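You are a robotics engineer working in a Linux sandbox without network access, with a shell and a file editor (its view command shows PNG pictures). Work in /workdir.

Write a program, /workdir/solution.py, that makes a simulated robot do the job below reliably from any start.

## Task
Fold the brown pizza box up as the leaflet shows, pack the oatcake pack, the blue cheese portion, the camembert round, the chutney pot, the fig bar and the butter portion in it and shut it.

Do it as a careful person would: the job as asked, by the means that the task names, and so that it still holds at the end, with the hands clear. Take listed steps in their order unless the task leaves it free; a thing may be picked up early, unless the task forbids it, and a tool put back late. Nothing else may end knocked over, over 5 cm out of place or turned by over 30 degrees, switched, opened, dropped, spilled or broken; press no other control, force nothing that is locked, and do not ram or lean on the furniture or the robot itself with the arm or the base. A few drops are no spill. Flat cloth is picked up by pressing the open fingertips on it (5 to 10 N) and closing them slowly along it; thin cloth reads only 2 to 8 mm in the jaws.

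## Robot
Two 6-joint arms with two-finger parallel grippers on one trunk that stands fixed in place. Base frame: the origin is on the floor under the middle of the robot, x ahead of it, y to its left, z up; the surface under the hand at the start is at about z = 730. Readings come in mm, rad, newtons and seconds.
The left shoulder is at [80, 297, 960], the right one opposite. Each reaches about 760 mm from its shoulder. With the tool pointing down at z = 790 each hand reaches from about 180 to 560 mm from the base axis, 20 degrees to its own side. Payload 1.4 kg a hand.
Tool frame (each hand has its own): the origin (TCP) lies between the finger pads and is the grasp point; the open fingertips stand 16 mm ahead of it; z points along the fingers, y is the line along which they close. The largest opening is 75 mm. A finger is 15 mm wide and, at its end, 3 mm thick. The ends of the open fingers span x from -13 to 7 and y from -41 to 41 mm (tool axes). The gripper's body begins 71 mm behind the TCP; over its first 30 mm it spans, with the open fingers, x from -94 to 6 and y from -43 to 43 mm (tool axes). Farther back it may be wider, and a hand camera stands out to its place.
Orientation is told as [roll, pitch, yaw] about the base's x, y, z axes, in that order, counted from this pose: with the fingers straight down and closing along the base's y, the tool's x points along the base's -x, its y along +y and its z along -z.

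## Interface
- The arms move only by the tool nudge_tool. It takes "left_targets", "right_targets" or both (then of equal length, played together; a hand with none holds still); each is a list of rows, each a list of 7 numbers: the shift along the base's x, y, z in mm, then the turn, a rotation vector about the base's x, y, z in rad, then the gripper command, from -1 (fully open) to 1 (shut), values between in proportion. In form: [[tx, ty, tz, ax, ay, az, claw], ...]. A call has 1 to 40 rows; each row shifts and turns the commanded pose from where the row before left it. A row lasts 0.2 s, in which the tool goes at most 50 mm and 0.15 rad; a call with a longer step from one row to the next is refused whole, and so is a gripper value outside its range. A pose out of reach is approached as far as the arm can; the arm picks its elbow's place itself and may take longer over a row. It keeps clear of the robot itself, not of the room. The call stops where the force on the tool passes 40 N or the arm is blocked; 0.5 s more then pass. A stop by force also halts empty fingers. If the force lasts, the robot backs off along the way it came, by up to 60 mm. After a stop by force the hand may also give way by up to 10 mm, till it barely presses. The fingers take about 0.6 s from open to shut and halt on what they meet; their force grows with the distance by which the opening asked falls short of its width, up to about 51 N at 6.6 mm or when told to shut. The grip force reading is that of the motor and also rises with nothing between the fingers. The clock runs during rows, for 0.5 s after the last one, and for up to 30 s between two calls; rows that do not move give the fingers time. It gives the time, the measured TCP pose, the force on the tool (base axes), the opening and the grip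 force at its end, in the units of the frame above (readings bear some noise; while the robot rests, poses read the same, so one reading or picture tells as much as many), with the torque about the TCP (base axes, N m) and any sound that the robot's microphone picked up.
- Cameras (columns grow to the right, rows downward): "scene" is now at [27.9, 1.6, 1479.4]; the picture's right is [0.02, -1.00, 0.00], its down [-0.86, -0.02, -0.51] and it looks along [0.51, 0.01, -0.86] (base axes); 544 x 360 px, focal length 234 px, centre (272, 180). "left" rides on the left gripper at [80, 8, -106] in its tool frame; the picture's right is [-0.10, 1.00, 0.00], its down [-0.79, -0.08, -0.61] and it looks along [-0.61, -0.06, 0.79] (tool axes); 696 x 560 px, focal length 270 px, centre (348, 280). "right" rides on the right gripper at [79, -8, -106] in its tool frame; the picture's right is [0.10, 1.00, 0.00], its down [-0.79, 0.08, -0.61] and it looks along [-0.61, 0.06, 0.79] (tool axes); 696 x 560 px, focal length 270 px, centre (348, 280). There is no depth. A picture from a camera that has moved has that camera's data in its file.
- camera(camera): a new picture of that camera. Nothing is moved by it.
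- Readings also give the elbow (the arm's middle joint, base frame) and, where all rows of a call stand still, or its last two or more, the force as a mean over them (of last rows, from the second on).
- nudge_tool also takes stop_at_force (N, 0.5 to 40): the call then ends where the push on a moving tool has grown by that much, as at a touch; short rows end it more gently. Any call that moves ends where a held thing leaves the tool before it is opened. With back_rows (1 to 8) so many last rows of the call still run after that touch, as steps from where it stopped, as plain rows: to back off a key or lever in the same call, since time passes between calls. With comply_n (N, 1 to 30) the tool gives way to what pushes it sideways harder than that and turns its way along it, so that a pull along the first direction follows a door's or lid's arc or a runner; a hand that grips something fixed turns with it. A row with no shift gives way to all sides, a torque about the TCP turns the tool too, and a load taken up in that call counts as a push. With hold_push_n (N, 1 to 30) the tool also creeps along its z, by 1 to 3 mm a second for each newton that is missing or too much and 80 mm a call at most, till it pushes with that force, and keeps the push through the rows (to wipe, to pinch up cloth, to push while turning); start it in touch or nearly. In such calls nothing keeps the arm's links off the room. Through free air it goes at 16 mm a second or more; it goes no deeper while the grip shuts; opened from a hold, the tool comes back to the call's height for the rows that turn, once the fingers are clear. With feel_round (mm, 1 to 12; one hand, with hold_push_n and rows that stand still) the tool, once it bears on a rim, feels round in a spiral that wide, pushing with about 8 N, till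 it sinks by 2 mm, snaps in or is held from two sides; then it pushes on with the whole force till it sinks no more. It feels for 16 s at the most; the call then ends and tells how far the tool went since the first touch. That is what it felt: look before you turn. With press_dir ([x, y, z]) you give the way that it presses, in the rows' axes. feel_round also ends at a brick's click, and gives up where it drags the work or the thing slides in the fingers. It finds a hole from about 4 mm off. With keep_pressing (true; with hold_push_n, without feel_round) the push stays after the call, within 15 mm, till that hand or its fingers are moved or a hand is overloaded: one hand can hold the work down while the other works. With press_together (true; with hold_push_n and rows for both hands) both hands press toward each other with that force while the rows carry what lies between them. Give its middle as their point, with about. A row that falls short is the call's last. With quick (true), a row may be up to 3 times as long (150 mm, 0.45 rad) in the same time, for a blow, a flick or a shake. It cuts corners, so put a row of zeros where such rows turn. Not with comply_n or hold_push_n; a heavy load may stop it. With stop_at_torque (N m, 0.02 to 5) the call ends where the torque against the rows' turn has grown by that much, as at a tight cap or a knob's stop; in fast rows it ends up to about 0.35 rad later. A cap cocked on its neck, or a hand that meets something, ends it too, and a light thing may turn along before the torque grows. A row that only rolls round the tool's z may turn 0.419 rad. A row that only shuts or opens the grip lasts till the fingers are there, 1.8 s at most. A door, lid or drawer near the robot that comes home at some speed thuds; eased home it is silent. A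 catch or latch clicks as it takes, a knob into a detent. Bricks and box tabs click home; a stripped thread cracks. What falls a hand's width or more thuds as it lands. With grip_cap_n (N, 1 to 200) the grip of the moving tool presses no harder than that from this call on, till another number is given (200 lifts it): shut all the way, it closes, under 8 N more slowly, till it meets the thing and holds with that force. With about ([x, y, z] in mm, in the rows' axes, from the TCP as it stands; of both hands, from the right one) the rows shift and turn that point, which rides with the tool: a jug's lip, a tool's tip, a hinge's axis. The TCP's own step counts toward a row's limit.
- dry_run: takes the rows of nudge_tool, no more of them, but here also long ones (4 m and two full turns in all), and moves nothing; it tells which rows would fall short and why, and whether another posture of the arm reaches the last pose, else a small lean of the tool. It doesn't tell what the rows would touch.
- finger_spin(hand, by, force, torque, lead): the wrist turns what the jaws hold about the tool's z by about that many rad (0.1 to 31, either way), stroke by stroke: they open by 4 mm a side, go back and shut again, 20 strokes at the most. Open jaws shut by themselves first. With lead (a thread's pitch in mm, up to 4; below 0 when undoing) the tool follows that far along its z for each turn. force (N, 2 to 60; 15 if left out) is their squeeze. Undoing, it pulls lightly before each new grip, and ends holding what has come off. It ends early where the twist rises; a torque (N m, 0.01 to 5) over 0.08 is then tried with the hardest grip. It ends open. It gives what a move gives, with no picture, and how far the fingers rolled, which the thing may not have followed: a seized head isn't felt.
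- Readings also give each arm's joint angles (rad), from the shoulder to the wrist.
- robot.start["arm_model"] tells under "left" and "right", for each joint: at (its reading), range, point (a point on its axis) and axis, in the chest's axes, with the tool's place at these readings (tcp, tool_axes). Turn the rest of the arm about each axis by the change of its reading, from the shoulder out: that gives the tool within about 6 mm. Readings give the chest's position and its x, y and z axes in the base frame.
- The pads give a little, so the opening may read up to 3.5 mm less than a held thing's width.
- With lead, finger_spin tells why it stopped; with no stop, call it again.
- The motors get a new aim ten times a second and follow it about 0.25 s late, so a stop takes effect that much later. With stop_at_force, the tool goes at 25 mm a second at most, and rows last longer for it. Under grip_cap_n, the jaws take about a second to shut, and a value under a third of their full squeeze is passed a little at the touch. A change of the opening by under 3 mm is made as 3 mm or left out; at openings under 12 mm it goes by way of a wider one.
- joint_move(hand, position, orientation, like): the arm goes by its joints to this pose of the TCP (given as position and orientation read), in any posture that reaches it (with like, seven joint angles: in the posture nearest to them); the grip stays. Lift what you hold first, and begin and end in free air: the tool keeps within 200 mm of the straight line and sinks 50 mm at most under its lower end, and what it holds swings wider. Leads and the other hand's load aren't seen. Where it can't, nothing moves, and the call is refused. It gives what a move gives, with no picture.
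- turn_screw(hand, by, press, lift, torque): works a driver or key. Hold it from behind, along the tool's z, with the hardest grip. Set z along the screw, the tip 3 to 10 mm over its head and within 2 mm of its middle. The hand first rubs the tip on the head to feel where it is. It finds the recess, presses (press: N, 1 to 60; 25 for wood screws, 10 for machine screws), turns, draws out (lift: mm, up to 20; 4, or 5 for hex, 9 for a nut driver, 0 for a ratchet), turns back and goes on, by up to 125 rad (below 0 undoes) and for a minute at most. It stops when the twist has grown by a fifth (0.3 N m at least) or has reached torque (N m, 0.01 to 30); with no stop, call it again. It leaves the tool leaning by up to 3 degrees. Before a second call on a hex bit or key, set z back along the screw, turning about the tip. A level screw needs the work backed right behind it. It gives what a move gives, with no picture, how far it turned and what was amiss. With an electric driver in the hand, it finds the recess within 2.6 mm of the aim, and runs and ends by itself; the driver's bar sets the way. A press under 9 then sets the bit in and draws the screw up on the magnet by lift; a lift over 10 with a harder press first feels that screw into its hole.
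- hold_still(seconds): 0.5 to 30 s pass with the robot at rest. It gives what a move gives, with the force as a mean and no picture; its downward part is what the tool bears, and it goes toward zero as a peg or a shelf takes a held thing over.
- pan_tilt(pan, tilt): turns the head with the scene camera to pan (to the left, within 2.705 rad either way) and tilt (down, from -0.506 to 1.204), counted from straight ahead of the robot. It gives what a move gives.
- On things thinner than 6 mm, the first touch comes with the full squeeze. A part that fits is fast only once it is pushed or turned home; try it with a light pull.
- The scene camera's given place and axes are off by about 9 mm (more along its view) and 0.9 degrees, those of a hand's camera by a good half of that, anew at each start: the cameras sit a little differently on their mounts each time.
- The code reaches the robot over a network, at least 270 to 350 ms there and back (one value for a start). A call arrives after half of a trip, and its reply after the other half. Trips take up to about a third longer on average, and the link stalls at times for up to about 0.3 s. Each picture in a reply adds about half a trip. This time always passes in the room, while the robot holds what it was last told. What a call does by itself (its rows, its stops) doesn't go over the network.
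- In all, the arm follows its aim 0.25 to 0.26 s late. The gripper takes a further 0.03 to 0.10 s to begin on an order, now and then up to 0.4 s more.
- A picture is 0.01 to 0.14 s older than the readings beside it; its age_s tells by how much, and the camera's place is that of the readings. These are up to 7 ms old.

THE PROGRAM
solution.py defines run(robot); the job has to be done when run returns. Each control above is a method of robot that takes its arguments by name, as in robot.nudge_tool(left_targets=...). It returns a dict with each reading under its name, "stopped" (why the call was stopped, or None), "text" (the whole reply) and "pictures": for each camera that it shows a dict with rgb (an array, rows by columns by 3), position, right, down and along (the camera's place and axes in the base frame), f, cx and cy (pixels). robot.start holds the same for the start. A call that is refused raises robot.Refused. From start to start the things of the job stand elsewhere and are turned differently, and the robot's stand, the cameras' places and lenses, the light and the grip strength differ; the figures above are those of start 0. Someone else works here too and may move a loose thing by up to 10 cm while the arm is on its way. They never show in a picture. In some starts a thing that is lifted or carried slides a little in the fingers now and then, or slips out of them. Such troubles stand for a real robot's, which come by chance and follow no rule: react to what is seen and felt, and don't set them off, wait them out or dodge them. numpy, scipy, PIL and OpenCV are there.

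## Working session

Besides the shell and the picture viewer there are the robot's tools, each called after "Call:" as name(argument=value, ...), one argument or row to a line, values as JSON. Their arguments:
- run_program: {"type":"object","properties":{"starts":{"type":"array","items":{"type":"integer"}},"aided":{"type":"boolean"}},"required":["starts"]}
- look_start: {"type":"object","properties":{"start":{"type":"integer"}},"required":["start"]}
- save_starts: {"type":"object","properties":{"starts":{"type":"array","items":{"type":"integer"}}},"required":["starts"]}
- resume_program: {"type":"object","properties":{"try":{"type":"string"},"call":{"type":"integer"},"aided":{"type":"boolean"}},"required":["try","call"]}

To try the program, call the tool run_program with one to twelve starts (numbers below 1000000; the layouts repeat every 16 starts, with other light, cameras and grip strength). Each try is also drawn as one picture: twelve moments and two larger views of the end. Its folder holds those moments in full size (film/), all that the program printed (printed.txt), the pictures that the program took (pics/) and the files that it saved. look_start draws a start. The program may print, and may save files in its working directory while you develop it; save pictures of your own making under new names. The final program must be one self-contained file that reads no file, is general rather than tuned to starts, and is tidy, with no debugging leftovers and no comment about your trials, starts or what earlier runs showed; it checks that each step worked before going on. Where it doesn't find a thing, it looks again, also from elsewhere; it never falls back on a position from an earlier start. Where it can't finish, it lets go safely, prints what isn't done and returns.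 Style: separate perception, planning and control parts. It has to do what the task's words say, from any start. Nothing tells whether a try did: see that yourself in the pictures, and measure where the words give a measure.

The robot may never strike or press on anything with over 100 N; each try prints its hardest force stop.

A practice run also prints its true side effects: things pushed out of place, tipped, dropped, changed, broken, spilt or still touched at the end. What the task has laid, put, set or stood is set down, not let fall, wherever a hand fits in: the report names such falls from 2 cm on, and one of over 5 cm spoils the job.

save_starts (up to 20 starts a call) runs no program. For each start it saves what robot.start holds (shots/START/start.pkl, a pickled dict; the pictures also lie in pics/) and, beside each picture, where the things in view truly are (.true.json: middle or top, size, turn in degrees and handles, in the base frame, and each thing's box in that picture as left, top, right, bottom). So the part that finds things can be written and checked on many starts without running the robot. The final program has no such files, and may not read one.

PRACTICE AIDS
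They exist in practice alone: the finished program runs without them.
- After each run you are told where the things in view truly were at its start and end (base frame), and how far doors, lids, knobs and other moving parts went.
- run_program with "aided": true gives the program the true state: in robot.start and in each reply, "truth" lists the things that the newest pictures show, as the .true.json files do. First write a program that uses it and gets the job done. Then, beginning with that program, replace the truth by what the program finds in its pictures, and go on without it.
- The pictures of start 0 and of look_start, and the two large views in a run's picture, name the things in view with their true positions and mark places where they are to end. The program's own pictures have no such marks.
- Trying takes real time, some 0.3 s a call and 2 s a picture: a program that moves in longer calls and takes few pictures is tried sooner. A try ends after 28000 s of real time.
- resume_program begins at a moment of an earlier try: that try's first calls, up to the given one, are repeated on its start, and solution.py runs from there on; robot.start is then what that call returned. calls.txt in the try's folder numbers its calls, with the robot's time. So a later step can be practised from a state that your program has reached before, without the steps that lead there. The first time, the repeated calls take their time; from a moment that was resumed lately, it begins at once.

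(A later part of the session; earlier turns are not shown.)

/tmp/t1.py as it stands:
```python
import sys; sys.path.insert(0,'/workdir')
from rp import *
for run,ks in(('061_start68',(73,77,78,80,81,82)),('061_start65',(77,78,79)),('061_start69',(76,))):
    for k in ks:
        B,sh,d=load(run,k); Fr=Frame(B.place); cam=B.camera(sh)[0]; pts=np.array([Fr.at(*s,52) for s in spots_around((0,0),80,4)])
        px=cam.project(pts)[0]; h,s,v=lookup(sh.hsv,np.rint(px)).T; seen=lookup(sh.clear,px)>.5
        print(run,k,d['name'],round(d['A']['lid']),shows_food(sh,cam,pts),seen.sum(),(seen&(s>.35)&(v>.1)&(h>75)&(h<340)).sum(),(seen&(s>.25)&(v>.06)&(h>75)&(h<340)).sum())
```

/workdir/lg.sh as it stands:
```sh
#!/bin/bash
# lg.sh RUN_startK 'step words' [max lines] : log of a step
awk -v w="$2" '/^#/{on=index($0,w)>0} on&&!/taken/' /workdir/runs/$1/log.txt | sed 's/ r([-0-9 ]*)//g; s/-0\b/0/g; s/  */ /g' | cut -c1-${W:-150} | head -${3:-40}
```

```bash
cd /workdir; for s in 114 117 119 120 123; do echo "== $s"; awk '/> tuck_flap/{p=1} /> free_hands/{p=0} p' runs/063_start$s/log.txt | cut -c1-170; done; echo; W=170 ./lg.sh 063_start122 "shut" 45
```

```text
== 114
 > tuck_flap 69
  409 1173s L(-3 114 92) e(-3 1 -6) r(0 1 -0) f(1 -1 -0) w0 g41 |  [449 -88 -1]
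  410 1174s L(4 113 100) e(4 -0 2) r(-0 -1 0) f(0 -1 -0) w0 g41 |  [449 -88 -1]
  411 1175s L(4 113 100) e(4 -0 2) r(-0 -1 0) f(-0 -1 -0) w0 g41 |  [449 -88 -1]
  412 1177s L(-0 91 98) e(-0 3 0) r(-0 -0 0) f(0 -2 -1) w0 g41 | flap=80 [449 -88 -1]
  413 1182s L(-1 81 87) e(-1 1 26) r(-4 -1 -2) f(2 -9 -7) w0 g41 R(-13 -52 63) e(-8 -11 4) r(0 2 -1) f(4 8 -25) w0 g37 | back=86 lid=81 flap=86 [448 -93 -2]
  414 1184s L(-1 126 63) e(-1 1 -1) r(-0 0 -0) f(-0 0 -0) w0 g41 R(-12 -49 63) e(-7 -7 5) r(0 1 -0) f(3 6 -22) w0 g38 | back=90 lid=76 flap=92 [448 -93 -1]
  415 1185s R(-13 -49 61) e(-8 -7 6) r(1 2 -0) f(3 8 -30) w0 g38 |  [448 -93 -1]
  416 1201s |  [449 -91 -1]
  417 1205s L(-1 162 128) e(-1 2 -2) r(0 0 0) f(-0 0 0) w60 g0 R(-4 -91 142) e(1 -0 -3) r(-0 -0 -0) f(-2 -1 4) w0 g38 | back=59 lid=52 flap=86 [450 -90 -1]
  418 1211s |  [450 -90 -1]
# shut the lid n=419 t=1211 cpu=40
  420 1215s R(-175 -473 200) e(-2 0 -0) r(0 0 -0) f(-0 -0 0) w0 g38 |  [450 -90 -1]
  421 1218s L(1 118 115) e(1 -2 5) r(-1 -1 -0) f(-1 1 1) w60 g0 |  [450 -90 -1]
  422 look75 l ok 0.76/69 (450 -88 -1) err(-0 2 -0) rim+5 NS-5 |  [450 -90 -1]
 > back_stop
  423 1225s L(-3 104 39) e(-3 1 1) r(0 0 -0) f(1 -2 -1) w0 g36 R(-5 -159 86) e(-0 0 0) r(-0 0 -0) f(0 0 1) w0 g38 | back=51 lid=47 NBE=86 [450 -90 -1]
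 > lower_lid
  424 1228s R(-11 -103 87) e(-6 5 -4) r(1 1 1) f(1 1 -2) w0 g38 | back=65 lid=51 FBE=88 [450 -90 -1]
  425 1230s R(-12 -75 84) e(-7 7 -6) r(1 2 1) f(0 1 -1) w0 g38 | back=79 lid=57 NBE=89 [450 -89 -1]
  426 1232s R(-15 -52 75) e(-10 3 -8) r(0 2 1) f(1 2 -3) w0 g38 | back=90 lid=64 [450 -89 -1]
  427 1233s R(-16 -45 69) e(-11 -4 -13) r(-1 2 -0) f(-0 1 -2) w0 g38 | lid=72 [450 -88 -1]
  428 1236s L(-3 136 86) e(-3 1 -4) r(0 0 -0) f(-0 1 1) w0 g36 |  [450 -88 -1]
 = lid 74.2 (true 73.2)
 > tuck_flap 74
  430 1238s L(-4 117 80) e(-4 1 0) r(0 0 -0) f(1 -1 -0) w0 g37 |  [450 -88 -1]
  431 1239s L(-0 117 80) e(-0 0 -0) r(0 0 -0) f(1 -1 -0) w0 g36 |  [450 -88 -1]
  432 1241s L(-1 95 82) e(-1 4 1) r(-0 -0 0) f(0 -2 -1) w0 g36 |  [450 -88 -1]
  433 1246s L(-4 74 58) e(-4 -6 -3) r(1 -1 -1) f(-0 -1 0) w0 g36 R(-18 -46 50) e(-13 -4 -8) r(-0 3 0) f(1 3 -15) w0 g38 | lid=92 flap=89 [448 -94 -2]
  434 1248s L(-2 127 58) e(-2 2 -6) r(1 0 0) f(-1 0 1) w0 g37 R(-18 -46 50) e(-13 -4 -8) r(-0 3 0) f(1 3 -15) w0 g38 |  [448 -93 -2]
  435 1250s R(-17 -45 51) e(-12 -4 -4) r(0 3 0) f(1 5 -23) w0 g37 |  [448 -93 -2]
  436 1265s |  [448 -93 -2]
  437 1269s L(-2 162 127) e(-2 2 -3) r(0 0 -0) f(-0 0 0) w60 g0 R(-5 -91 142) e(-0 1 -3) r(0 -0 -0) f(-2 -2 4) w0 g38 | back=87 [449 -92 -2]
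  438 1275s |  [449 -92 -2]
== 117
 > tuck_flap 71
  372 1026s L(-4 116 90) e(-4 1 1) r(-0 -0 -0) f(1 -1 -0) w0 g39 |  [418 -94 -1]
  373 1027s L(-2 115 88) e(-2 0 -2) r(-0 0 0) f(0 -1 -1) w0 g38 |  [418 -94 -1]
  374 1029s L(-3 92 89) e(-3 2 -1) r(0 1 0) f(1 -2 -1) w0 g38 | flap=83 [418 -94 -1]
  375 1034s L(-6 74 59) e(-6 -6 -2) r(0 -1 -1) f(-0 -0 1) w0 g38 R(-14 -44 52) e(-9 -2 -7) r(-0 2 0) f(1 3 -13) w0 g37 | lid=92 flap=89 [413 -99 -1]
  376 1035s L(-1 127 57) e(-1 2 -7) r(0 0 0) f(-1 1 1) w0 g39 R(-14 -44 52) e(-9 -2 -7) r(-0 2 0) f(1 3 -13) w0 g36 |  [413 -99 -1]
  377 1036s R(-14 -44 52) e(-9 -3 -2) r(0 2 0) f(1 5 -22) w0 g36 |  [413 -99 -1]
  378 1052s |  [413 -98 -1]
  379 1056s L(-1 162 129) e(-1 2 -1) r(-0 -0 -0) f(-0 0 -0) w60 g0 R(-5 -91 143) e(0 0 -1) r(-0 0 0) f(-1 -1 4) w0 g37 | back=56 lid=58 flap=86 [413 -98 -1]
  380 1062s |  [413 -98 -1]
# shut the lid n=381 t=1062 cpu=37
  382 1066s R(-142 -466 200) e(-2 0 0) r(0 0 -0) f(-0 -0 0) w0 g36 |  [413 -98 -1]
  383 1070s L(2 118 116) e(2 -2 6) r(-1 -1 -0) f(-0 0 -1) w60 g0 |  [413 -98 -1]
  384 look76 l ok 0.75/46 (411 -99 -1) err(-2 -1 -0) FFE-7 |  [413 -98 -1]
 > back_stop
  385 1077s L(-4 103 39) e(-4 -0 1) r(0 0 -0) f(1 -2 -1) w0 g34 R(-6 -156 86) e(-1 2 -1) r(-0 0 0) f(-0 -1 2) w0 g36 | NBE=87 [413 -98 -1]
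 > lower_lid
  386 1079s R(-11 -102 88) e(-6 6 -2) r(1 1 1) f(0 1 -1) w0 g37 | back=61 [413 -98 -1]
  387 1081s R(-7 -87 88) e(-2 -5 -2) r(-0 1 -0) f(2 6 -5) w0 g36 | back=66 NBE=98 [418 -92 0]
  388 1083s R(-16 -49 75) e(-11 6 -8) r(0 1 1) f(-1 -1 1) w0 g36 | back=88 lid=69 [415 -95 -3]
  389 1085s R(-16 -44 72) e(-11 -3 -10) r(-1 2 0) f(0 1 -2) w0 g37 | lid=74 [415 -95 -3]
  390 1087s L(-5 139 86) e(-5 4 -4) r(1 1 0) f(-0 -0 1) w0 g34 | NBE=89 [415 -95 -3]
 = lid 73.8 (true 72.8)
 > tuck_flap 74
  392 1089s L(-3 118 83) e(-3 2 1) r(-0 0 -0) f(1 -2 -1) w0 g34 |  [415 -95 -3]
  393 1090s L(-0 116 82) e(-0 0 -0) r(0 -0 0) f(0 -1 -1) w0 g35 |  [415 -95 -3]
  394 1092s L(-3 92 83) e(-3 1 1) r(0 0 -0) f(1 -1 -0) w0 g34 |  [415 -95 -3]
  395 1097s L(-4 72 59) e(-4 -8 -2) r(1 -1 -1) f(-1 1 1) w0 g34 R(-20 -44 52) e(-15 -2 -7) r(-0 3 0) f(1 3 -14) w0 g37 | back=90 lid=92 flap=89 [412 -102 -4]
  396 1099s L(-1 128 59) e(-1 3 -5) r(0 0 0) f(-1 -0 0) w0 g34 R(-20 -44 52) e(-15 -2 -7) r(-0 3 0) f(1 2 -13) w0 g36 |  [412 -101 -4]
  397 1100s R(-19 -44 52) e(-14 -3 -2) r(0 3 0) f(2 5 -23) w0 g37 |  [412 -101 -4]
  398 1116s |  [413 -100 -4]
  399 1119s L(-3 162 130) e(-3 2 -0) r(0 -0 -0) f(-0 1 0) w60 g0 R(-3 -90 144) e(2 1 -0) r(-0 -0 -0) f(-1 -1 4) w0 g37 | back=87 FBE=89 [413 -100 -4]
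  400 1125s |  [413 -100 -4]
== 119
 > tuck_flap 62
  378 1054s L(-3 109 114) e(-3 3 -5) r(0 1 0) f(1 -2 -1) w0 g40 |  [450 -96 -1]
  379 1056s L(-1 107 117) e(-1 1 -2) r(0 1 0) f(0 -1 -1) w0 g40 |  [450 -96 -1]
  380 1058s L(-3 82 121) e(-3 0 1) r(-0 0 0) f(0 -1 -1) w0 g39 |  [450 -96 -1]
  381 1062s L(-8 79 48) e(-8 -1 -13) r(2 0 -0) f(-0 -2 2) w0 g39 R(-8 -44 57) e(-3 -3 -2) r(0 1 -0) f(1 4 -16) w0 g45 | back=87 lid=87 flap=131 [450 -96 -1]
  382 1064s L(-1 128 58) e(-1 3 -6) r(1 1 1) f(-1 0 1) w0 g40 R(-11 -42 50) e(-6 -0 -8) r(0 1 0) f(-0 2 -11) w0 g44 | lid=93 flap=96 [447 -95 -2]
  383 1065s R(-11 -41 50) e(-6 1 -5) r(1 1 0) f(0 3 -20) w0 g44 | back=90 flap=98 [447 -95 -2]
  384 1081s |  [447 -95 -2]
  385 1085s L(-1 161 131) e(-1 1 1) r(0 0 -0) f(0 0 -0) w60 g0 R(-3 -94 141) e(2 -3 -3) r(-0 0 -0) f(-1 0 2) w0 g44 | back=87 lid=86 flap=91 [447 -94 -2]
  386 1090s |  [447 -94 -2]
== 120
 > tuck_flap 68
  372 1022s L(-2 112 96) e(-2 0 -5) r(0 0 -0) f(0 -0 -0) w0 g40 |  [423 -85 -2]
  373 1024s L(-2 90 98) e(-2 2 -2) r(0 0 0) f(0 -2 -1) w0 g40 | flap=86 [423 -85 -2]
  374 1029s L(-2 78 87) e(-2 -2 26) r(-5 -1 -3) f(1 -9 -8) w0 g40 R(-14 -52 63) e(-9 -10 5) r(-1 2 -1) f(4 8 -24) w0 g45 | back=86 lid=82 flap=88 [421 -92 -3]
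  375 1030s L(-3 127 61) e(-3 2 -3) r(-0 1 0) f(-1 0 -0) w0 g40 R(-14 -48 64) e(-9 -6 5) r(-1 2 -0) f(3 6 -21) w0 g45 | back=90 lid=77 flap=94 [421 -92 -3]
  376 1032s R(-14 -49 60) e(-9 -7 6) r(0 2 -0) f(4 8 -31) w0 g45 |  [421 -92 -3]
  377 1047s |  [422 -90 -3]
  378 1051s L(-3 161 125) e(-3 1 -5) r(0 1 0) f(-0 1 1) w60 g0 R(-5 -90 145) e(-0 1 1) r(0 -0 -0) f(-1 -1 3) w0 g44 | back=59 lid=52 flap=86 [423 -89 -3]
  379 1057s |  [423 -89 -3]
# shut the lid n=380 t=1057 cpu=31
  381 1060s R(-144 -477 197) e(-8 0 -3) r(0 0 -0) f(1 0 6) w0 g45 |  [423 -89 -3]
  382 1064s L(-2 120 110) e(-2 -0 0) r(0 0 -0) f(0 0 0) w60 g0 |  [423 -89 -3]
  383 look71 l ok 0.80/43 (423 -88 -3) err(-0 1 0)  |  [423 -89 -3]
 > back_stop
  384 1071s L(-1 100 40) e(-1 -3 2) r(-0 -0 -0) f(0 -0 -0) w0 g41 R(-9 -161 83) e(-4 -2 -3) r(-0 -0 0) f(1 2 -1) w0 g44 | back=51 lid=47 NBE=86 [423 -89 -3]
 > lower_lid
  385 1073s R(-10 -103 89) e(-5 4 -1) r(1 1 1) f(1 1 -1) w0 g44 | back=64 lid=51 [423 -89 -3]
  386 1075s R(-12 -77 87) e(-7 5 -3) r(1 1 1) f(1 2 -2) w0 g44 | back=78 lid=56 NBE=89 [423 -89 -3]
  387 1077s R(-15 -53 76) e(-10 2 -6) r(0 2 1) f(0 2 -3) w0 g44 | back=90 lid=64 [423 -89 -3]
  388 1078s R(-16 -47 71) e(-11 -6 -11) r(-1 2 -0) f(0 2 -3) w0 g44 | lid=70 [423 -89 -3]
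  389 1081s L(-3 134 85) e(-3 -1 -5) r(0 0 0) f(-1 3 1) w0 g42 |  [423 -89 -3]
 = lid 71.8 (true 71.4)
 > tuck_flap 72
  391 1083s L(-3 113 87) e(-3 -2 -1) r(-0 -0 -0) f(-0 1 -0) w0 g42 |  [423 -89 -3]
  392 1084s L(3 113 90) e(3 -2 1) r(-0 -1 0) f(-1 1 -0) w0 g41 |  [423 -89 -3]
  393 1085s L(0 114 88) e(0 -1 -0) r(-0 0 0) f(-0 1 -0) w0 g41 |  [423 -89 -3]
  394 1087s L(0 90 89) e(0 -0 1) r(-0 -0 0) f(0 -1 -1) w0 g41 |  [423 -89 -3]
  395 1092s L(-7 73 56) e(-7 -7 -5) r(0 0 -1) f(-0 -0 0) w0 g42 R(-18 -47 51) e(-13 -5 -8) r(-1 3 -0) f(1 3 -13) w0 g44 | lid=92 flap=89 [421 -95 -4]
  396 1094s L(-2 126 57) e(-2 1 -7) r(0 1 0) f(-1 2 1) w0 g41 R(-18 -46 51) e(-13 -5 -8) r(-1 3 0) f(1 3 -13) w0 g45 |  [421 -95 -4]
  397 1095s R(-17 -46 51) e(-12 -5 -4) r(-0 3 0) f(1 5 -22) w0 g44 |  [421 -95 -4]
  398 1110s |  [421 -94 -4]
  399 1114s L(-2 162 128) e(-2 2 -2) r(0 1 -0) f(0 -0 -0) w60 g0 R(-5 -91 143) e(-0 0 -2) r(0 0 -0) f(-1 -1 3) w0 g45 | back=87 lid=84 FBE=89 [421 -94 -4]
  400 1120s |  [421 -94 -4]
== 123
 > tuck_flap 69
  352 985s L(-2 111 95) e(-2 -1 -3) r(0 1 -0) f(1 0 1) w0 g39 |  [420 -94 0]
  353 986s L(2 111 98) e(2 -1 0) r(-0 -0 0) f(0 0 0) w0 g39 |  [420 -94 0]
  354 988s L(-0 88 99) e(-0 1 0) r(0 0 0) f(1 -2 -0) w0 g40 | flap=86 [420 -94 0]
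  355 993s L(-3 77 85) e(-3 -2 24) r(-4 -0 -2) f(2 -8 -7) w0 g39 R(-12 -50 63) e(-7 -9 5) r(-1 2 -1) f(4 7 -22) w0 g35 | back=86 lid=82 flap=88 [418 -102 0]
  356 995s L(-1 126 61) e(-1 1 -3) r(0 1 0) f(-0 1 1) w0 g39 R(-12 -47 64) e(-7 -5 5) r(-1 1 -0) f(3 6 -20) w0 g35 | back=90 lid=77 flap=94 [418 -102 0]
  357 996s R(-12 -47 61) e(-7 -6 6) r(0 2 -0) f(4 8 -30) w0 g35 |  [418 -102 0]
  358 1012s |  [418 -100 0]
  359 1015s L(0 160 130) e(0 0 0) r(0 1 -0) f(1 -0 -0) w60 g0 R(-3 -92 143) e(2 -1 -1) r(-0 -0 -0) f(-1 -1 3) w0 g36 | back=58 lid=52 flap=86 [420 -99 0]
  360 1021s |  [420 -99 0]
# shut the lid n=361 t=1021 cpu=30
  362 1025s R(-147 -461 201) e(-3 1 1) r(0 0 -0) f(-0 -0 1) w0 g35 |  [420 -99 0]
  363 1029s L(-2 118 112) e(-2 -2 2) r(-0 -0 -0) f(0 1 -0) w60 g0 |  [420 -99 0]
  364 look66 l ok 0.80/58 (415 -99 -0) err(-5 -0 -0) rim+5 |  [420 -99 0]
 > back_stop
  365 1036s L(-2 101 40) e(-2 -2 2) r(0 0 -0) f(1 -1 -0) w0 g38 R(-8 -160 84) e(-3 -1 -3) r(-0 0 0) f(1 1 0) w0 g35 | back=51 lid=47 NBE=86 [420 -99 0]
 > lower_lid
  366 1038s R(-11 -102 89) e(-6 6 -2) r(1 1 0) f(0 1 -1) w0 g35 | back=64 lid=52 [420 -99 0]
  367 1040s R(-13 -75 87) e(-8 7 -3) r(1 2 1) f(1 1 -2) w0 g36 | back=78 lid=58 NBE=89 [420 -99 0]
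  368 1042s R(-15 -51 77) e(-10 5 -6) r(0 2 1) f(1 2 -3) w0 g36 | back=89 lid=64 [419 -99 0]
  369 1044s R(-15 -44 70) e(-10 -3 -12) r(-1 2 -0) f(-0 0 -1) w0 g36 | lid=71 [419 -99 0]
  370 1046s L(0 134 87) e(0 -1 -3) r(0 -0 0) f(-1 2 1) w0 g38 |  [419 -99 0]
 = lid 73.2 (true 72.6)
 > tuck_flap 73
  372 1048s L(-2 114 84) e(-2 -2 0) r(-0 0 -0) f(1 0 0) w0 g38 |  [419 -99 0]
  373 1049s L(2 114 85) e(2 -2 1) r(-0 -0 0) f(0 1 0) w0 g38 |  [419 -99 0]
  374 1050s L(3 115 85) e(3 -1 1) r(-0 -0 0) f(0 1 0) w0 g38 |  [419 -99 0]
  375 1052s L(-1 91 85) e(-1 -0 1) r(0 0 0) f(1 -1 0) w0 g38 |  [419 -99 0]
  376 1057s L(-5 75 57) e(-5 -5 -4) r(1 -0 -0) f(-0 -0 1) w0 g38 R(-16 -46 50) e(-11 -4 -8) r(-0 2 -0) f(1 3 -14) w0 g35 | lid=92 flap=89 NBE=93 [419 -108 0]
  377 1059s L(-0 125 59) e(-0 -0 -5) r(1 1 0) f(-1 2 1) w0 g38 R(-16 -45 50) e(-11 -4 -8) r(-0 2 -0) f(1 3 -14) w0 g36 |  [419 -108 0]
  378 1060s R(-15 -46 50) e(-10 -5 -4) r(-0 2 -0) f(1 5 -23) w0 g35 |  [419 -108 0]
  379 1076s |  [419 -107 0]
  380 1080s L(0 158 130) e(0 -2 0) r(-0 0 -0) f(0 1 1) w60 g0 R(-2 -91 143) e(3 0 -2) r(-0 -0 -0) f(-2 -1 4) w0 g35 | back=87 NBE=89 FBE=89 [419 -107 0]
  381 1085s |  [419 -107 0]

# shut the lid n=367 t=1051 cpu=37
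 > stand_lid_up
 > hold_front
 368 1055s L(-6 96 73) e(-1 1 -5) f(0 0 2) w45 g0 | [426 -204 -2]
 369 look72 l ok 0.70/40 (425 -206 -2) err(-1 -2 0) rim+5 flap+6 NS-6 FFE-4 | [426 -204 -2]
 370 1060s L(-6 95 28) e(-1 0 2) f(0 0 -2) w9 g54 | [426 -204 -2]
 371 1062s L(-7 94 28) e(-2 -1 2) f(0 0 -11) w9 g54 | [426 -204 -2]
 372 1069s R(-7 -102 189) e(-2 2 -2) f(1 0 1) w0 g42 | lid=7 [426 -204 -2 t1]
 373 1071s L(-7 95 29) e(-2 0 3) f(0 1 -11) w9 g54 R(-5 -60 171) e(0 -2 -5) f(0 1 -1) w0 g41 | lid=18 [426 -204 -2 t1]
 > back_stop
 374 1079s L(0 106 37) e(0 3 -1) f(0 -2 0) w0 g42 | [423 -200 -2]
 > lower_lid
 375 1081s R(-9 -30 148) e(-4 1 -4) f(0 1 -2) w0 g41 | lid=34 [423 -200 -2]
 376 1083s R(-10 -23 133) e(-5 1 9) f(4 5 -10) w0 g42 | lid=42 NW=79 [423 -201 -2]
 377 1085s R(-10 -22 132) e(-5 7 33) f(8 8 -21) w0 g42 | [423 -201 -2]
 INTERRUPTED lower_lid a wing is caught ['lower_lid:1808']
 > free_hands
 > withdraw left
 378 1089s L(-3 133 73) e(0 2 -4) f(-1 0 0) w75 g0 | NW=77 [429 -197 -3]
 > withdraw right
 379 1094s R(-14 -41 159) e(0 -1 -1) f(-1 -1 2) w75 g0 | lid=32 [429 -186 -4]
 380 1098s L(-149 572 195) e(-3 1 -5) f(0 0 4) w75 g0 | back=87 NS=89 NBE=89 FBE=89 [429 -186 -4]
# shut the lid n=380 t=1098 cpu=37
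 381 1102s R(-144 -363 206) e(-1 -3 6) f(0 0 -3) w75 g0 | back=42 lid=20 NBE=85 FBE=86 [429 -186 -4]
 382 1106s L(1 117 114) e(1 -3 4) f(3 -3 -11) w60 g0 | [429 -186 -4]
 383 look73 l ok 0.81/65 (427 -188 -4) err(-2 -2 0) rim+4 NS-5 FFE-4 | [429 -186 -4]
 > back_stop
 384 1112s L(-2 103 39) e(-2 0 1) f(0 -2 -1) w0 g40 R(-7 -161 89) e(-2 -2 2) f(1 2 -2) w0 g26 | [458 -111 -4]
 > lower_lid
 385 1115s R(-8 -102 98) e(-3 6 8) f(2 3 -5) w0 g27 | lid=66 [464 -95 -5]
 386 1117s R(-13 -71 92) e(-8 11 2) f(1 0 -1) w0 g27 | lid=45 [464 -95 -5]
 387 1119s R(-15 -51 78) e(-10 5 -4) f(1 2 -2) w0 g27 | lid=47 [464 -95 -6]
 388 1120s R(-15 -45 70) e(-10 -4 -12) f(1 1 -2) w0 g28 | [464 -95 -6]
 389 1123s L(-3 134 86) e(-3 -1 -4) f(0 1 1) w0 g39 | lid=43 [465 -89 -6]
 = lid 73.8 (true -5.6)
 > tuck_flap 74
 391 1125s L(-2 117 83) e(-2 0 1) f(1 -1 0) w0 g40 | [465 -89 -6]
 392 1127s L(0 92 84) e(0 1 2) f(1 -1 0) w0 g40 | [465 -89 -6]
 393 1132s L(-10 71 59) e(-10 -9 -2) f(0 0 0) w0 g40 R(-43 -48 29) e(-38 -7 -29) f(0 1 -2) w0 g27 | lid=45 [465 -89 -6]
 394 1134s L(0 126 58) e(0 1 -6) f(0 1 1) w0 g40 R(-44 -48 29) e(-39 -7 -30) f(0 0 -2) w0 g27 | [465 -89 -6]
 395 1135s R(-63 -51 13) e(-58 -10 -42) f(0 1 -3) w0 g26 | [465 -89 -6]
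 396 1151s | [465 -89 -6]
 397 1155s L(-1 161 127) e(-1 1 -3) f(0 1 0) w60 g0 R(-5 -93 142) e(0 -2 -2) f(-1 -1 4) w0 g27 | lid=39 [465 -89 -6]
 398 1161s | [465 -89 -6]
 > free_hands
```

```bash
cd /workdir; for s in 113 115; do echo "== $s"; awk '/^# pack/{p=1} p' runs/063_start$s/log.txt | sed -E 's/ r\([^)]*\)//g' | cut -c1-150 | grep -vE '^  [0-9]+ [0-9]+s' | awk '{k=$0} k!=prev{print} {prev=k}' | head -75; done
```

```text
== 113
# pack the foods n=285 t=834 cpu=21
 > take_stock
  288 look52 l ok 0.83/122 (411 -190 -2) err(-6 0 -1) rim+5 inner-4 flap+8 FFE-4 |  [417 -190 -1]
    oatcake 0.45 at(339 -246 -3) err(-11 -317 -6)
    blue ch 0.00 at() err()
    camembe 0.00 at() err()
    chutney 0.00 at() err()
    fig bar 0.00 at() err()
    butter  0.00 at() err()
    oatcake 0.80 at(345 69 3) err(-5 -2 0)
    blue ch 0.82 at(350 -6 3) err(-5 -1 0)
    camembe 0.51 at(431 74 0) err(-4 -2 0)
    chutney 0.00 at() err()
    fig bar 0.57 at(515 80 3) err(-5 -1 0)
    butter  0.57 at(520 3 5) err(-5 -2 2)
    chutney 0.67 at(435 0 0) err(-5 0 0)
 > take oatcake right L1 p15
    oatcake 0.85 at(348 69 3) err(-2 -2 0)
 > stow oatcake right L1 p15 (51 -39)
  299 look56 r ok 0.73/46 (411 -189 -2) err(-6 1 -1) rim+5 inner-4 FFE-4 |  [417 -190 -1]
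 > take blue ch right L1 p15
    blue ch 0.79 at(352 -8 4) err(-3 -3 1)
 > stow blue ch right L1 p15 (0 -39)
  310 look58 r ok 0.70/45 (411 -189 -2) err(-6 1 -1) rim+4 inner-4 |  [417 -190 -1]
 > take chutney right L1 p15
    chutney 0.71 at(436 -3 0) err(-4 -3 0)
 > stow chutney right L1 p15 (51 33)
  323 look60 r ok 0.67/33 (414 -189 -1) err(-3 1 0) rim+5 inner-4 FFE-4 |  [417 -190 -1]
 > take butter  right L1 p25
    butter  0.82 at(524 6 4) err(-1 1 1)
 > stow butter  right L1 p25 (-51 -39)
  335 look62 r ok 0.73/68 (413 -192 -2) err(-4 -2 -1) rim+4 inner-4 |  [417 -190 -1]
 > take camembe left L1 p25
    camembe 0.25 at(447 93 0) err(12 17 0)
  INTERRUPTED take food not where expected ['take:1971']
 > free_hands
 > withdraw left
# pack the foods n=345 t=979 cpu=33
 > take_stock
  347 look64 l ok 0.86/123 (411 -189 -2) err(-6 1 -1) rim+4 flap+8 FFE-4 |  [417 -190 -1]
    oatcake 0.82 at(456 -230 88) err(-8 1 -0)
    blue ch 0.84 at(406 -229 87) err(-7 1 -1)
    camembe 0.02 at(468 -150 0) err(33 -226 0)
    chutney 0.65 at(459 -159 0) err(-8 0 0)
    fig bar 0.00 at() err()
    butter  0.65 at(354 -230 88) err(-6 2 0)
    camembe 0.59 at(431 74 0) err(-4 -2 0)
    fig bar 0.62 at(515 80 3) err(-5 -1 -0)
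 > take camembe left L1 p25
    camembe 0.27 at(446 94 0) err(11 18 0)
  INTERRUPTED take food not where expected ['take:1971']
 > free_hands
 > withdraw left
# pack the foods n=353 t=998 cpu=36
 > take_stock
  355 look67 l ok 0.85/125 (411 -188 -2) err(-6 2 -1) rim+4 flap+8 FFE-4 |  [417 -190 -1]
    oatcake 0.81 at(457 -230 88) err(-7 1 -0)
    blue ch 0.84 at(406 -229 87) err(-7 1 -1)
    camembe 0.02 at(468 -151 0) err(33 -227 0)
    chutney 0.65 at(460 -159 0) err(-7 0 0)
    fig bar 0.00 at() err()
    butter  0.60 at(354 -230 87) err(-6 2 -1)
    camembe 0.56 at(431 75 0) err(-4 -1 0)
    fig bar 0.60 at(515 81 4) err(-5 -0 1)
 > take camembe left L1 p25
    camembe 0.27 at(449 94 0) err(14 18 0)
  INTERRUPTED take food not where expected ['take:1971']
 > free_hands
 > withdraw left
# pack the foods n=361 t=1018 cpu=38
 > take_stock
  363 look70 l ok 0.85/124 (412 -188 -2) err(-5 2 -1) flap+8 FFE-4 |  [417 -190 -1]
    oatcake 0.81 at(457 -230 87) err(-7 1 -1)
    blue ch 0.84 at(406 -229 87) err(-7 1 -1)
    camembe 0.02 at(468 -150 0) err(33 -226 0)
== 115
# pack the foods n=271 t=792 cpu=19
 > take_stock
  274 look49 l ok 0.88/122 (419 -94 -1) err(-5 -2 0)  |  [424 -92 -1]
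    oatcake 0.37 at(344 -30 88) err(7 -216 83)
    blue ch 0.00 at() err()
    camembe 0.00 at() err()
    chutney 0.00 at() err()
    fig bar 0.00 at() err()
    butter  0.00 at() err()
    oatcake 0.87 at(330 187 5) err(-7 1 -0)
    blue ch 0.29 at(337 114 5) err(-6 3 -0)
    camembe 0.64 at(416 194 0) err(-6 1 0)
    chutney 0.52 at(422 118 0) err(-6 0 0)
    fig bar 0.78 at(500 201 4) err(-7 1 -1)
    butter  0.73 at(507 125 5) err(-6 0 -0)
    blue ch 0.79 at(336 111 4) err(-7 0 -1)
 > take blue ch right L1 p15
    blue ch 0.84 at(339 108 5) err(-4 -3 -0)
 > stow blue ch right L1 p15 (51 -39)
  285 look53 r ok 0.86/75 (418 -93 -1) err(-6 -1 0)  |  [424 -92 -1]
 > take camembe left L1 p25
    camembe 0.63 at(415 192 0) err(-7 -1 0)
 > stow camembe left L1 p25 (0 -39)
  295 look55 l ok 0.79/70 (418 -93 -1) err(-6 -1 0)  |  [424 -92 -1]
 > take chutney left L1 p15
    chutney 0.38 at(423 116 0) err(-5 -2 0)
  INTERRUPTED take food not where expected ['take:1971']
 > free_hands
 > withdraw left
# pack the foods n=304 t=873 cpu=26
 > take_stock
  306 look57 l ok 0.88/139 (418 -93 -1) err(-6 -1 0)  |  [424 -92 -1]
    oatcake 0.39 at(351 -23 -1) err(14 -209 -6)
    blue ch 0.79 at(467 -135 88) err(-6 -0 -0)
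    camembe 0.73 at(416 -135 0) err(-7 -2 0)
    chutney 0.00 at() err()
    fig bar 0.00 at() err()
    butter  0.00 at() err()
    oatcake 0.87 at(331 186 5) err(-6 0 -0)
    chutney 0.53 at(422 118 0) err(-6 -0 0)
    fig bar 0.76 at(501 201 4) err(-6 1 -1)
    butter  0.75 at(507 125 4) err(-6 0 -1)
 > take chutney left L1 p15
    chutney 0.33 at(423 116 0) err(-5 -2 0)
  INTERRUPTED take food not where expected ['take:1971']
 > free_hands
 > withdraw left
# pack the foods n=312 t=891 cpu=29
 > take_stock
  314 look60 l ok 0.88/134 (417 -92 -1) err(-7 -0 0)  |  [424 -92 -1]
    oatcake 0.36 at(352 -24 -1) err(15 -210 -6)
    blue ch 0.78 at(467 -135 88) err(-6 -0 -0)
    camembe 0.71 at(417 -134 0) err(-6 -1 0)
    chutney 0.00 at() err()
    fig bar 0.00 at() err()
    butter  0.00 at() err()
    oatcake 0.87 at(331 186 5) err(-6 0 -0)
    chutney 0.53 at(422 117 0) err(-6 -1 0)
    fig bar 0.75 at(501 201 4) err(-6 1 -1)
    butter  0.75 at(507 125 4) err(-6 -0 -1)
 > take fig bar left L1 p15
    fig bar 0.77 at(502 201 5) err(-5 1 0)
 > stow fig bar left L1 p15 (51 33)
  INTERRUPTED stow no room for the food ['stow:2025']
 > free_hands
 > withdraw left
# pack the foods n=325 t=926 cpu=32
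 > take_stock
  327 look63 l ok 0.84/109 (417 -93 -1) err(-7 -1 -0)  |  [424 -92 -1]
    oatcake 0.40 at(352 -24 -0) err(15 -210 -5)
    blue ch 0.79 at(467 -136 88) err(-6 -1 -0)
    camembe 0.73 at(417 -135 0) err(-6 -2 0)
    chutney 0.00 at() err()
    fig bar 0.00 at() err()
    butter  0.00 at() err()
```

```bash
cd /workdir; cat rp.py; cat /tmp/t6.py | head -30; for s in 113 115; do grep -nE "^ > take |^    (camembe|chutney) 0\.[1-4]" -A0 runs/063_start$s/log.txt | head -12; done; grep -n "> stow fig" -B8 -A10 runs/063_start115/log.txt | head -40 | cut -c1-150; ls runs/063_start113/pics | tail -3
```

```text
"""replay logged shots: from rp import *; S=shots('052_start12'); B,sh,d=load(run,k)"""
import pickle,glob,numpy as np,cv2,os
exec(''.join(open(f).read() for f in sorted(glob.glob('/workdir/src/*.py'))))
from functools import lru_cache
START=pickle.load(open('/workdir/shots/3/start.pkl','rb')); ARMS={h:Arm(START,h) for h in('left','right')}
@lru_cache(None)
def shots(run): return pickle.load(open(f'/workdir/runs/{run}/shots.pkl','rb'))
def picfile(run,k):
    d=shots(run)[k]; fs=sorted(glob.glob(f'/workdir/runs/{run}/pics/*.png')); fs=[f for f in fs if not os.path.basename(f).startswith('000')]
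    return fs[k+len(fs)-len(shots(run))]
def load(run,k):
    d=shots(run)[k]; pic=dict(d['pic'],rgb=cv2.imread(picfile(run,k))[...,::-1].copy())
    sh=Shot(pic,d['name'],ARMS[d['name']],d['read'],d['joints'],d['width'],d['other_spheres']); sh.mount,sh.mount_axes=d['mount'],d['mount_axes']
    B=Belief(ARMS); B.mean,B.cov=d['mean'].copy(),d['cov'].astype(float); B.cov=(B.cov+B.cov.T)/2+1e-9*np.eye(len(B.cov)); sh.mask_robot(*B.camera(sh)[:2]); return B,sh,d
def overlay(B,sh,mean,im=None,col=(255,0,0),ignore=()):
    im=sh.rgb.copy() if im is None else im; e=Edges(B.camera(sh,mean)[0],mean[B.PLACE],mean[B.ANGLES],ignore)
    for u,v in e.pixels:
        if abs(u)<2000 and abs(v)<2000: cv2.circle(im,(int(round(u)),int(round(v))),1,col,-1)
    return im
def sheet(ims,name,cols=2,scale=1,flip=True):
    ims=[cv2.resize(i[::-1,::-1] if flip else i,None,fx=scale,fy=scale,interpolation=cv2.INTER_AREA) for i in ims]; ims+=[0*ims[0]]*(-len(ims)%cols)
    cv2.imwrite(name,np.vstack([np.hstack(ims[i:i+cols]) for i in range(0,len(ims),cols)])[...,::-1])
import sys; sys.path.insert(0,'/workdir')
from rp import *
def on_flap(fr,lid,x,along,flap=82):
    a=89+lid+flap
    return fr.on_lid(89,lid,x,188.3,0)+fr.R@(along*np.array([0,-cos(a),sin(a)]))
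ims=[]
for run,k in(('061_start65',75),('061_start68',79),('061_start69',75),('061_start65',76)):
    B,sh,d=load(run,k); A=d['A']; cam=B.camera(sh)[0]
    for dy in(-5,0,5):
        fr=Frame(d['box']+[-4,dy,0]); lids=np.arange(52,77,.25)
        pts=np.array([[on_flap(fr,l,x,41.5,A['flap']) for x in range(-68,-20,3)] for l in lids]); px=cam.project(pts)[0]
        g=lookup(sh.grey,px); prof=np.percentile(g,15,axis=1); dd=-gaussian_filter1d(prof,1.5,order=1); i=dd.argmax()
        print(run,k,dy,'true',round(A['back']+A['lid']-89,1),'est',lids[i],'strength',dd[i].round(2),'second',np.where(abs(lids-lids[i])>2,dd,0).max().round(2),'clear',lookup(sh.clear,px)[i].mean().round(2))
    im=sh.rgb.copy()
    for u,v in np.r_[px[i],px[0],px[-1]]: cv2.circle(im,(int(u),int(v)),2,(255,0,0),-1)
    ims.append(im)
sheet(ims,'/tmp/v.png',2,.6)
14:    chutney 0.26 at(433 4 0) err(-7 4 0)
--
419: > take oatcake right L1 p15
--
431: > take blue ch right L1 p15
--
446: > take chutney right L1 p15
--
460: > take butter  right L1 p25
--
475: > take camembe left L1 p25
--
405: > take blue ch right L1 p15
--
417: > take camembe left L1 p25
--
431: > take chutney left L1 p15
--
433:    chutney 0.38 at(423 116 0) err(-5 -2 0)
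--
454: > take chutney left L1 p15
--
456:    chutney 0.33 at(423 116 0) err(-5 -2 0)
--
474-    chutney 0.53 at(422 117 0) err(-6 -1 0)
475-    fig bar 0.75 at(501 201 4) err(-6 1 -1)
476-    butter  0.75 at(507 125 4) err(-6 -0 -1)
477- > take fig bar left L1 p15
478-  317 905s L(79 295 70) e(-2 1 -2) r(0 0 -0) f(0 -0 -1) w75 g0 |  [424 -92 -1]
479-    fig bar 0.77 at(502 201 5) err(-5 1 0)
480-  319 907s L(81 294 35) e(-1 1 2) r(-0 0 -0) f(0 -0 -2) w75 g0 |  [424 -92 -1]
481-  320 911s L(81 294 7) e(-0 1 1) r(-0 0 0) f(0 -0 1) w55 g4 |  [424 -92 -1]
482: > stow fig bar left L1 p15 (51 33)
483-  321 914s L(79 294 37) e(-2 1 1) r(-0 0 0) f(0 -0 -2) w55 g4 |  [424 -92 -1]
484-  322 916s L(78 295 5) e(-3 1 -1) r(0 0 0) f(0 -0 -3) w55 g4 |  [424 -92 -1]
485-  323 919s L(84 294 75) e(3 1 -1) r(-0 -1 0) f(-1 0 3) w65 g0 |  [424 -92 -1]
486-  INTERRUPTED stow no room for the food ['stow:2025']
487- > free_hands
488- > withdraw left
489-  324 922s L(79 302 109) e(-4 0 -5) r(0 1 -0) f(0 0 3) w75 g0 |  [424 -92 -1]
490-  325 926s L(-124 463 202) e(-2 2 2) r(0 0 -0) f(-0 -0 -1) w75 g0 |  [424 -92 -1]
491-# pack the foods n=325 t=926 cpu=32
492- > take_stock
469_left.png
471_left.json
471_left.png
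```

```bash
cd /workdir; sed -n 1,200p src/b_see.py
```

```text
# ==================================================================================== perception

def edge_samples(spacing=12.0):
    """Points along all cut edges and creases of the blank."""
    rows = []
    for index, panel in enumerate(PANELS.values()):
        corners = panel.outline
        winding = np.sign(cross(corners, np.roll(corners, -1, 0))[:, 2].sum())
        for k, (a, b) in enumerate(zip(corners, np.roll(corners, -1, 0))):
            count, along = int(round(norm(b - a) / spacing)), unit(b - a)
            for t in (np.arange(count) + 0.5) / max(count, 1):
                point, crease = a + (b - a) * t, k == len(corners) - 1
                joined = any(child.parent == panel.name and abs((point - child.hinge) @ child.out) < 0.7
                             and abs(along @ child.out) < 0.1 for child in PANELS.values())
                if panel.parent and not joined:
                    rows.append([index, crease, *point, *along, *(winding * cross(along, UP))])
    rows = np.array(rows)
    return rows[:, 0].astype(int), rows[:, 1] > 0, rows[:, 2:5], rows[:, 5:8], rows[:, 8:11]


EDGE_PANEL, EDGE_IS_CREASE, EDGE_POINT, EDGE_ALONG, EDGE_OUT = edge_samples()
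HULLS = [cv2.convexHull(p.outline[:, :2].astype('f4'))[:, 0] for p in PANELS.values()]


class Camera:
    def __init__(self, picture, position, axes):
        self.f, self.centre = picture['f'], np.array([picture['cx'], picture['cy']]) - 0.5
        self.position, self.axes = position, axes

    def project(self, points):
        local = (points - self.position) @ self.axes
        depth = np.maximum(local[..., 2:], 1e-3)
        return self.centre + self.f * local[..., :2] / depth, depth[..., 0]

    def on_plane(self, pixels, height):
        rays = np.concatenate([(pixels - self.centre) / self.f, np.ones_like(pixels[..., :1])], -1) @ self.axes.T
        return self.position + rays * (height - self.position[2]) / np.minimum(rays[..., 2:], -1e-3)


class Shot:
    """A hand camera's picture, with the arm's state and a mask of what the robot doesn't cover."""

    def __init__(self, picture, name, arm, read, joints, width, other_spheres):
        self.picture, self.name, self.joints = picture, name, joints
        self.rgb = np.asarray(picture['rgb'])
        smooth = cv2.GaussianBlur(self.rgb.astype('f4'), (0, 0), 0.8)
        self.grey = cv2.GaussianBlur(np.log(self.rgb.astype('f4').mean(2) + 6), (0, 0), 0.7)
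        self.hsv = cv2.cvtColor(smooth / 255, cv2.COLOR_RGB2HSV)
        self.colours = np.log(smooth + 12)
        self.colours -= 0.6 * self.colours.mean(2, keepdims=True)
        p, R = arm.pose(read)
        axes = Rotation.from_matrix(np.array([picture[k] for k in ('right', 'down', 'along')]).T).as_matrix()
        self.mount, self.mount_axes = R.T @ (picture['position'] - p), R.T @ axes
        self.width, self.other_spheres = width, other_spheres
        self.clear = None

    def mask_robot(self, camera, tool):
        covered = np.zeros(self.grey.shape, 'u1')
        parts = [[(x, y, z) for x in (-94, 10) for y in (-56, 56) for z in (-66, -135)]]
        for s in (-1, 1):
            parts.append([(x, s * (self.width / 2 + y), z) for z, low, thick in ((16, -6, 3), (-15, -30, 10), (-65, -94, 32))
                          for x in (low, 7) for y in (0, thick)])
        for part in parts:
            pixels, _ = camera.project(tool[0] + np.array(part) @ tool[1].T)
            cv2.fillConvexPoly(covered, cv2.convexHull(np.clip(pixels, -5e3, 5e3).astype('i4')), 1)
        for (u, v), depth, radius in zip(*camera.project(self.other_spheres[:, :3]), self.other_spheres[:, 3]):
            if depth > 40 and max(abs(u), abs(v)) < 5e3:
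                cv2.circle(covered, (int(u), int(v)), int(1.2 * radius * camera.f / depth), 1, -1)
        self.clear = cv2.erode(1 - covered, np.ones((15, 15)), borderValue=0).astype('f4')


def lookup(image, pixels):
    flat = np.clip(pixels, -9, 5e3).astype('f4').reshape(len(pixels), -1, 2)
    values = cv2.remap(image, flat, None, cv2.INTER_LINEAR, borderMode=cv2.BORDER_REPLICATE)
    return values.reshape(pixels.shape[:-1] + image.shape[2:])


def spots_around(centre, reach, step=5.0):
    offsets = np.arange(-reach, reach + step / 2, step)
    return np.array([(centre[0] + x, centre[1] + y) for x in offsets for y in offsets])


def fingertip_offset(shot, camera, finger):
    """How many pixels a dark fingertip shows off its place for a camera in the tool frame, and how clearly."""
    outline = np.array([(-32, 0.7, -15), (-8, 0.7, 16), (5, 1.2, 16), (5, 3.2, 16), (5, 5.7, 0), (5, 8.7, -15)])
    corners = camera.project((outline + [0, shot.width / 2, 0]) * [1, finger, 1])[0]
    sides, offset = np.diff(corners, axis=0), np.zeros(2)
    points = (corners[:-1] + sides * np.linspace(0.1, 0.9, 7)[:, None, None]).reshape(-1, 2)
    normals = np.tile(sides[:, ::-1] * [finger, -finger] / norm(sides, axis=1)[:, None], (7, 1))
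    for reach, step in ((30, 1), (1, 0.2)):
        offsets = spots_around(offset, reach, step)
        inner, outer = (lookup(shot.grey, points + offsets[:, None] + k * normals) for k in (-1.5, 1.5))
        contrast = np.maximum(outer - inner, 0)
        scores = (contrast / (contrast + 0.5)).mean(1)
        offset = offsets[scores.argmax()]
    return offset, scores.max()


def hidden_by_box(points, eye, turns, shifts, own=-1, ignore=()):
    """Which points have a panel between them and the eye."""
    hidden = np.zeros(len(points), bool)
    for k, hull in enumerate(HULLS):
        if NAMES[k] not in ignore:
            local, start = (points - shifts[k]) @ turns[k], (eye - shifts[k]) @ turns[k]
            height = (local[:, 2] - CARD / 2) * np.sign(start[2] - CARD / 2)
            share = (CARD / 2 - start[2]) / np.where(height < 0, local[:, 2] - start[2], 1)
            crossing = start[:2] + (local[:, :2] - start[:2]) * share[:, None]
            sides, offsets = np.roll(hull, -1, 0) - hull, crossing[:, None] - hull
            inside = (sides[:, 0] * offsets[..., 1] - sides[:, 1] * offsets[..., 0]) / norm(sides, axis=1) > 0.3
            hidden |= (height < -1) & inside.all(1) & (own != k)
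    return hidden


class Edges:
    """The box's edges as a camera would see them, and the traces of edges in the picture across each."""

    def __init__(self, camera, place, angles, ignore=(), only=None):
        self.camera = camera
        self.turns, self.shifts = turns, shifts = panel_poses(place, angles)
        R, angle = turns[EDGE_PANEL], np.asarray(angles)[EDGE_PANEL]
        middle, along, out = (np.einsum('nij,nj->ni', R, v) for v in (EDGE_POINT, EDGE_ALONG, EDGE_OUT))
        middle += shifts[EDGE_PANEL]
        sight = camera.position - middle
        face = np.sign((sight * R[:, :, 2]).sum(1))
        inset = EDGE_IS_CREASE * (face > 0) * CARD / 2 * np.tan(rad(np.clip(angle, 0, 120) / 2))
        points = middle + R[:, :, 2] * (face * CARD / 2)[:, None] - out * inset[:, None]
        wanted = np.array([n not in ignore and (only is None or rides_on(n, only)) for n in NAMES])[EDGE_PANEL]
        lifted = points + R[:, :, 2] * face[:, None] * 0.5 - out * EDGE_IS_CREASE[:, None]
        keep = wanted & (camera.project(points)[1] > 25)
        keep[keep] = ~hidden_by_box(lifted[keep], camera.position, turns, shifts, EDGE_PANEL[keep], ignore)
        self.panel, self.points, self.along = EDGE_PANEL[keep], points[keep], along[keep]
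        self.soft = (EDGE_IS_CREASE & (angle < 14))[keep]
        self.pixels, self.depth = camera.project(self.points)
        self.stroke = camera.project(self.points + self.along)[0] - self.pixels
        across = camera.project(self.points + out[keep])[0] - self.pixels
        self.normal = self.stroke[:, ::-1] * [1, -1] / (norm(self.stroke, axis=1)[:, None] + 1e-9)
        scale = (across * self.normal).sum(1)
        self.normal *= np.where(scale < 0, -1, 1)[:, None]
        self.step = np.where(self.soft, np.clip(0.55 * abs(scale), 0.45, 1.5), 0.6)
        cut_face_seen = (sight * out).sum(1) > 0.25 * norm(sight, axis=1)
        self.darkens = (cut_face_seen & ~EDGE_IS_CREASE)[keep]
        self.telling = (np.minimum(abs((sight * R[:, :, 2]).sum(1)) / norm(sight, axis=1) / 0.2, 1) * ~EDGE_IS_CREASE)[keep]

    def trace(self, shot, reach):
        """Peaks of edge strength (0 to 1) within `reach` steps to either side of each sample."""
        offsets = np.arange(-reach - 16, reach + 17)
        line = self.pixels[:, None] + self.normal[:, None] * (self.step[:, None] * offsets)[..., None]
        length = norm(self.stroke, axis=1, keepdims=True) + 1e-9
        taps = (self.stroke * np.clip(6 * length, 3, 14) / length)[:, None] * np.linspace(-1, 1, 9)[:, None]
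        profile = lookup(shot.grey, line[:, :, None] + taps[:, None]).mean(2)
        clear = lookup(shot.clear, line) > 0.5
        slope = gaussian_filter1d(profile, 1.7, order=1) * 6
        sharp = abs(slope) - 0.7 * abs(gaussian_filter1d(profile, 8, order=1)) * 6
        sharp *= np.where(self.darkens[:, None] & (slope > 0), 0.25, 1)
        valley = gaussian_filter1d(profile, 8) - gaussian_filter1d(profile, 3.2)
        valley -= 2.5 * abs(gaussian_filter1d(profile, 6, order=1))
        strength = np.where(self.soft[:, None], valley / 0.012, sharp / 0.05)
        peak = (strength > np.roll(strength, 1, 1)) & (strength >= np.roll(strength, -1, 1)) & (strength > 0) & clear
        self.peaks = (peak * strength ** 2 / (1 + strength ** 2))[:, 16:-16]
        self.clear = clear[:, 16:-16]
        return self

    def support(self, blur):
        """For each sample and offset: how much edge lies near, and where its middle is."""
        offsets = np.arange(self.peaks.shape[1]) - self.peaks.shape[1] // 2
        weight, moment = (gaussian_filter1d(v, blur, mode='constant') * blur * 2.5 for v in (self.peaks, self.peaks * offsets))
        return weight, moment / (weight + 1e-9)

    def gradient(self):
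        """How many steps each sample moves across itself for a twist (turn, shift) of its panel."""
        camera = self.camera
        slant = ((self.pixels - camera.centre) * self.normal).sum(1, keepdims=True)
        push = np.c_[camera.f * self.normal, -slant] @ camera.axes.T / (self.depth * self.step)[:, None]
        return np.c_[cross(self.points, push), push]


def evidence(weight, clear):
    """Log odds that a sample lies on an edge of the box."""
    return np.log(0.35 + 2.6 * np.minimum(weight, 1)) * clear


def twists(points, axes):
    return np.c_[axes, cross(points, axes)]


class Belief:
    """Gaussian estimate of the arms' errors, the box's place and its creases.

    For each arm: joint offsets (6) and gains (6), tilt and shift of its foot (6), turn and shift of its
    camera (6). JITTER is the error of a single picture's camera pose."""

    ARM = {'right': slice(0, 24), 'left': slice(24, 48)}
    PLACE, ANGLES, JITTER = slice(48, 51), slice(51, 51 + len(NAMES)), slice(-6, None)

    def __init__(self, arms):
        self.arms = arms
        self.jitter = np.array([rad(0.15)] * 3 + [0.5] * 3)
        self.cov = np.diag(np.r_[np.ones(51), np.full(len(NAMES), 1e-3), self.jitter] ** 2)
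```

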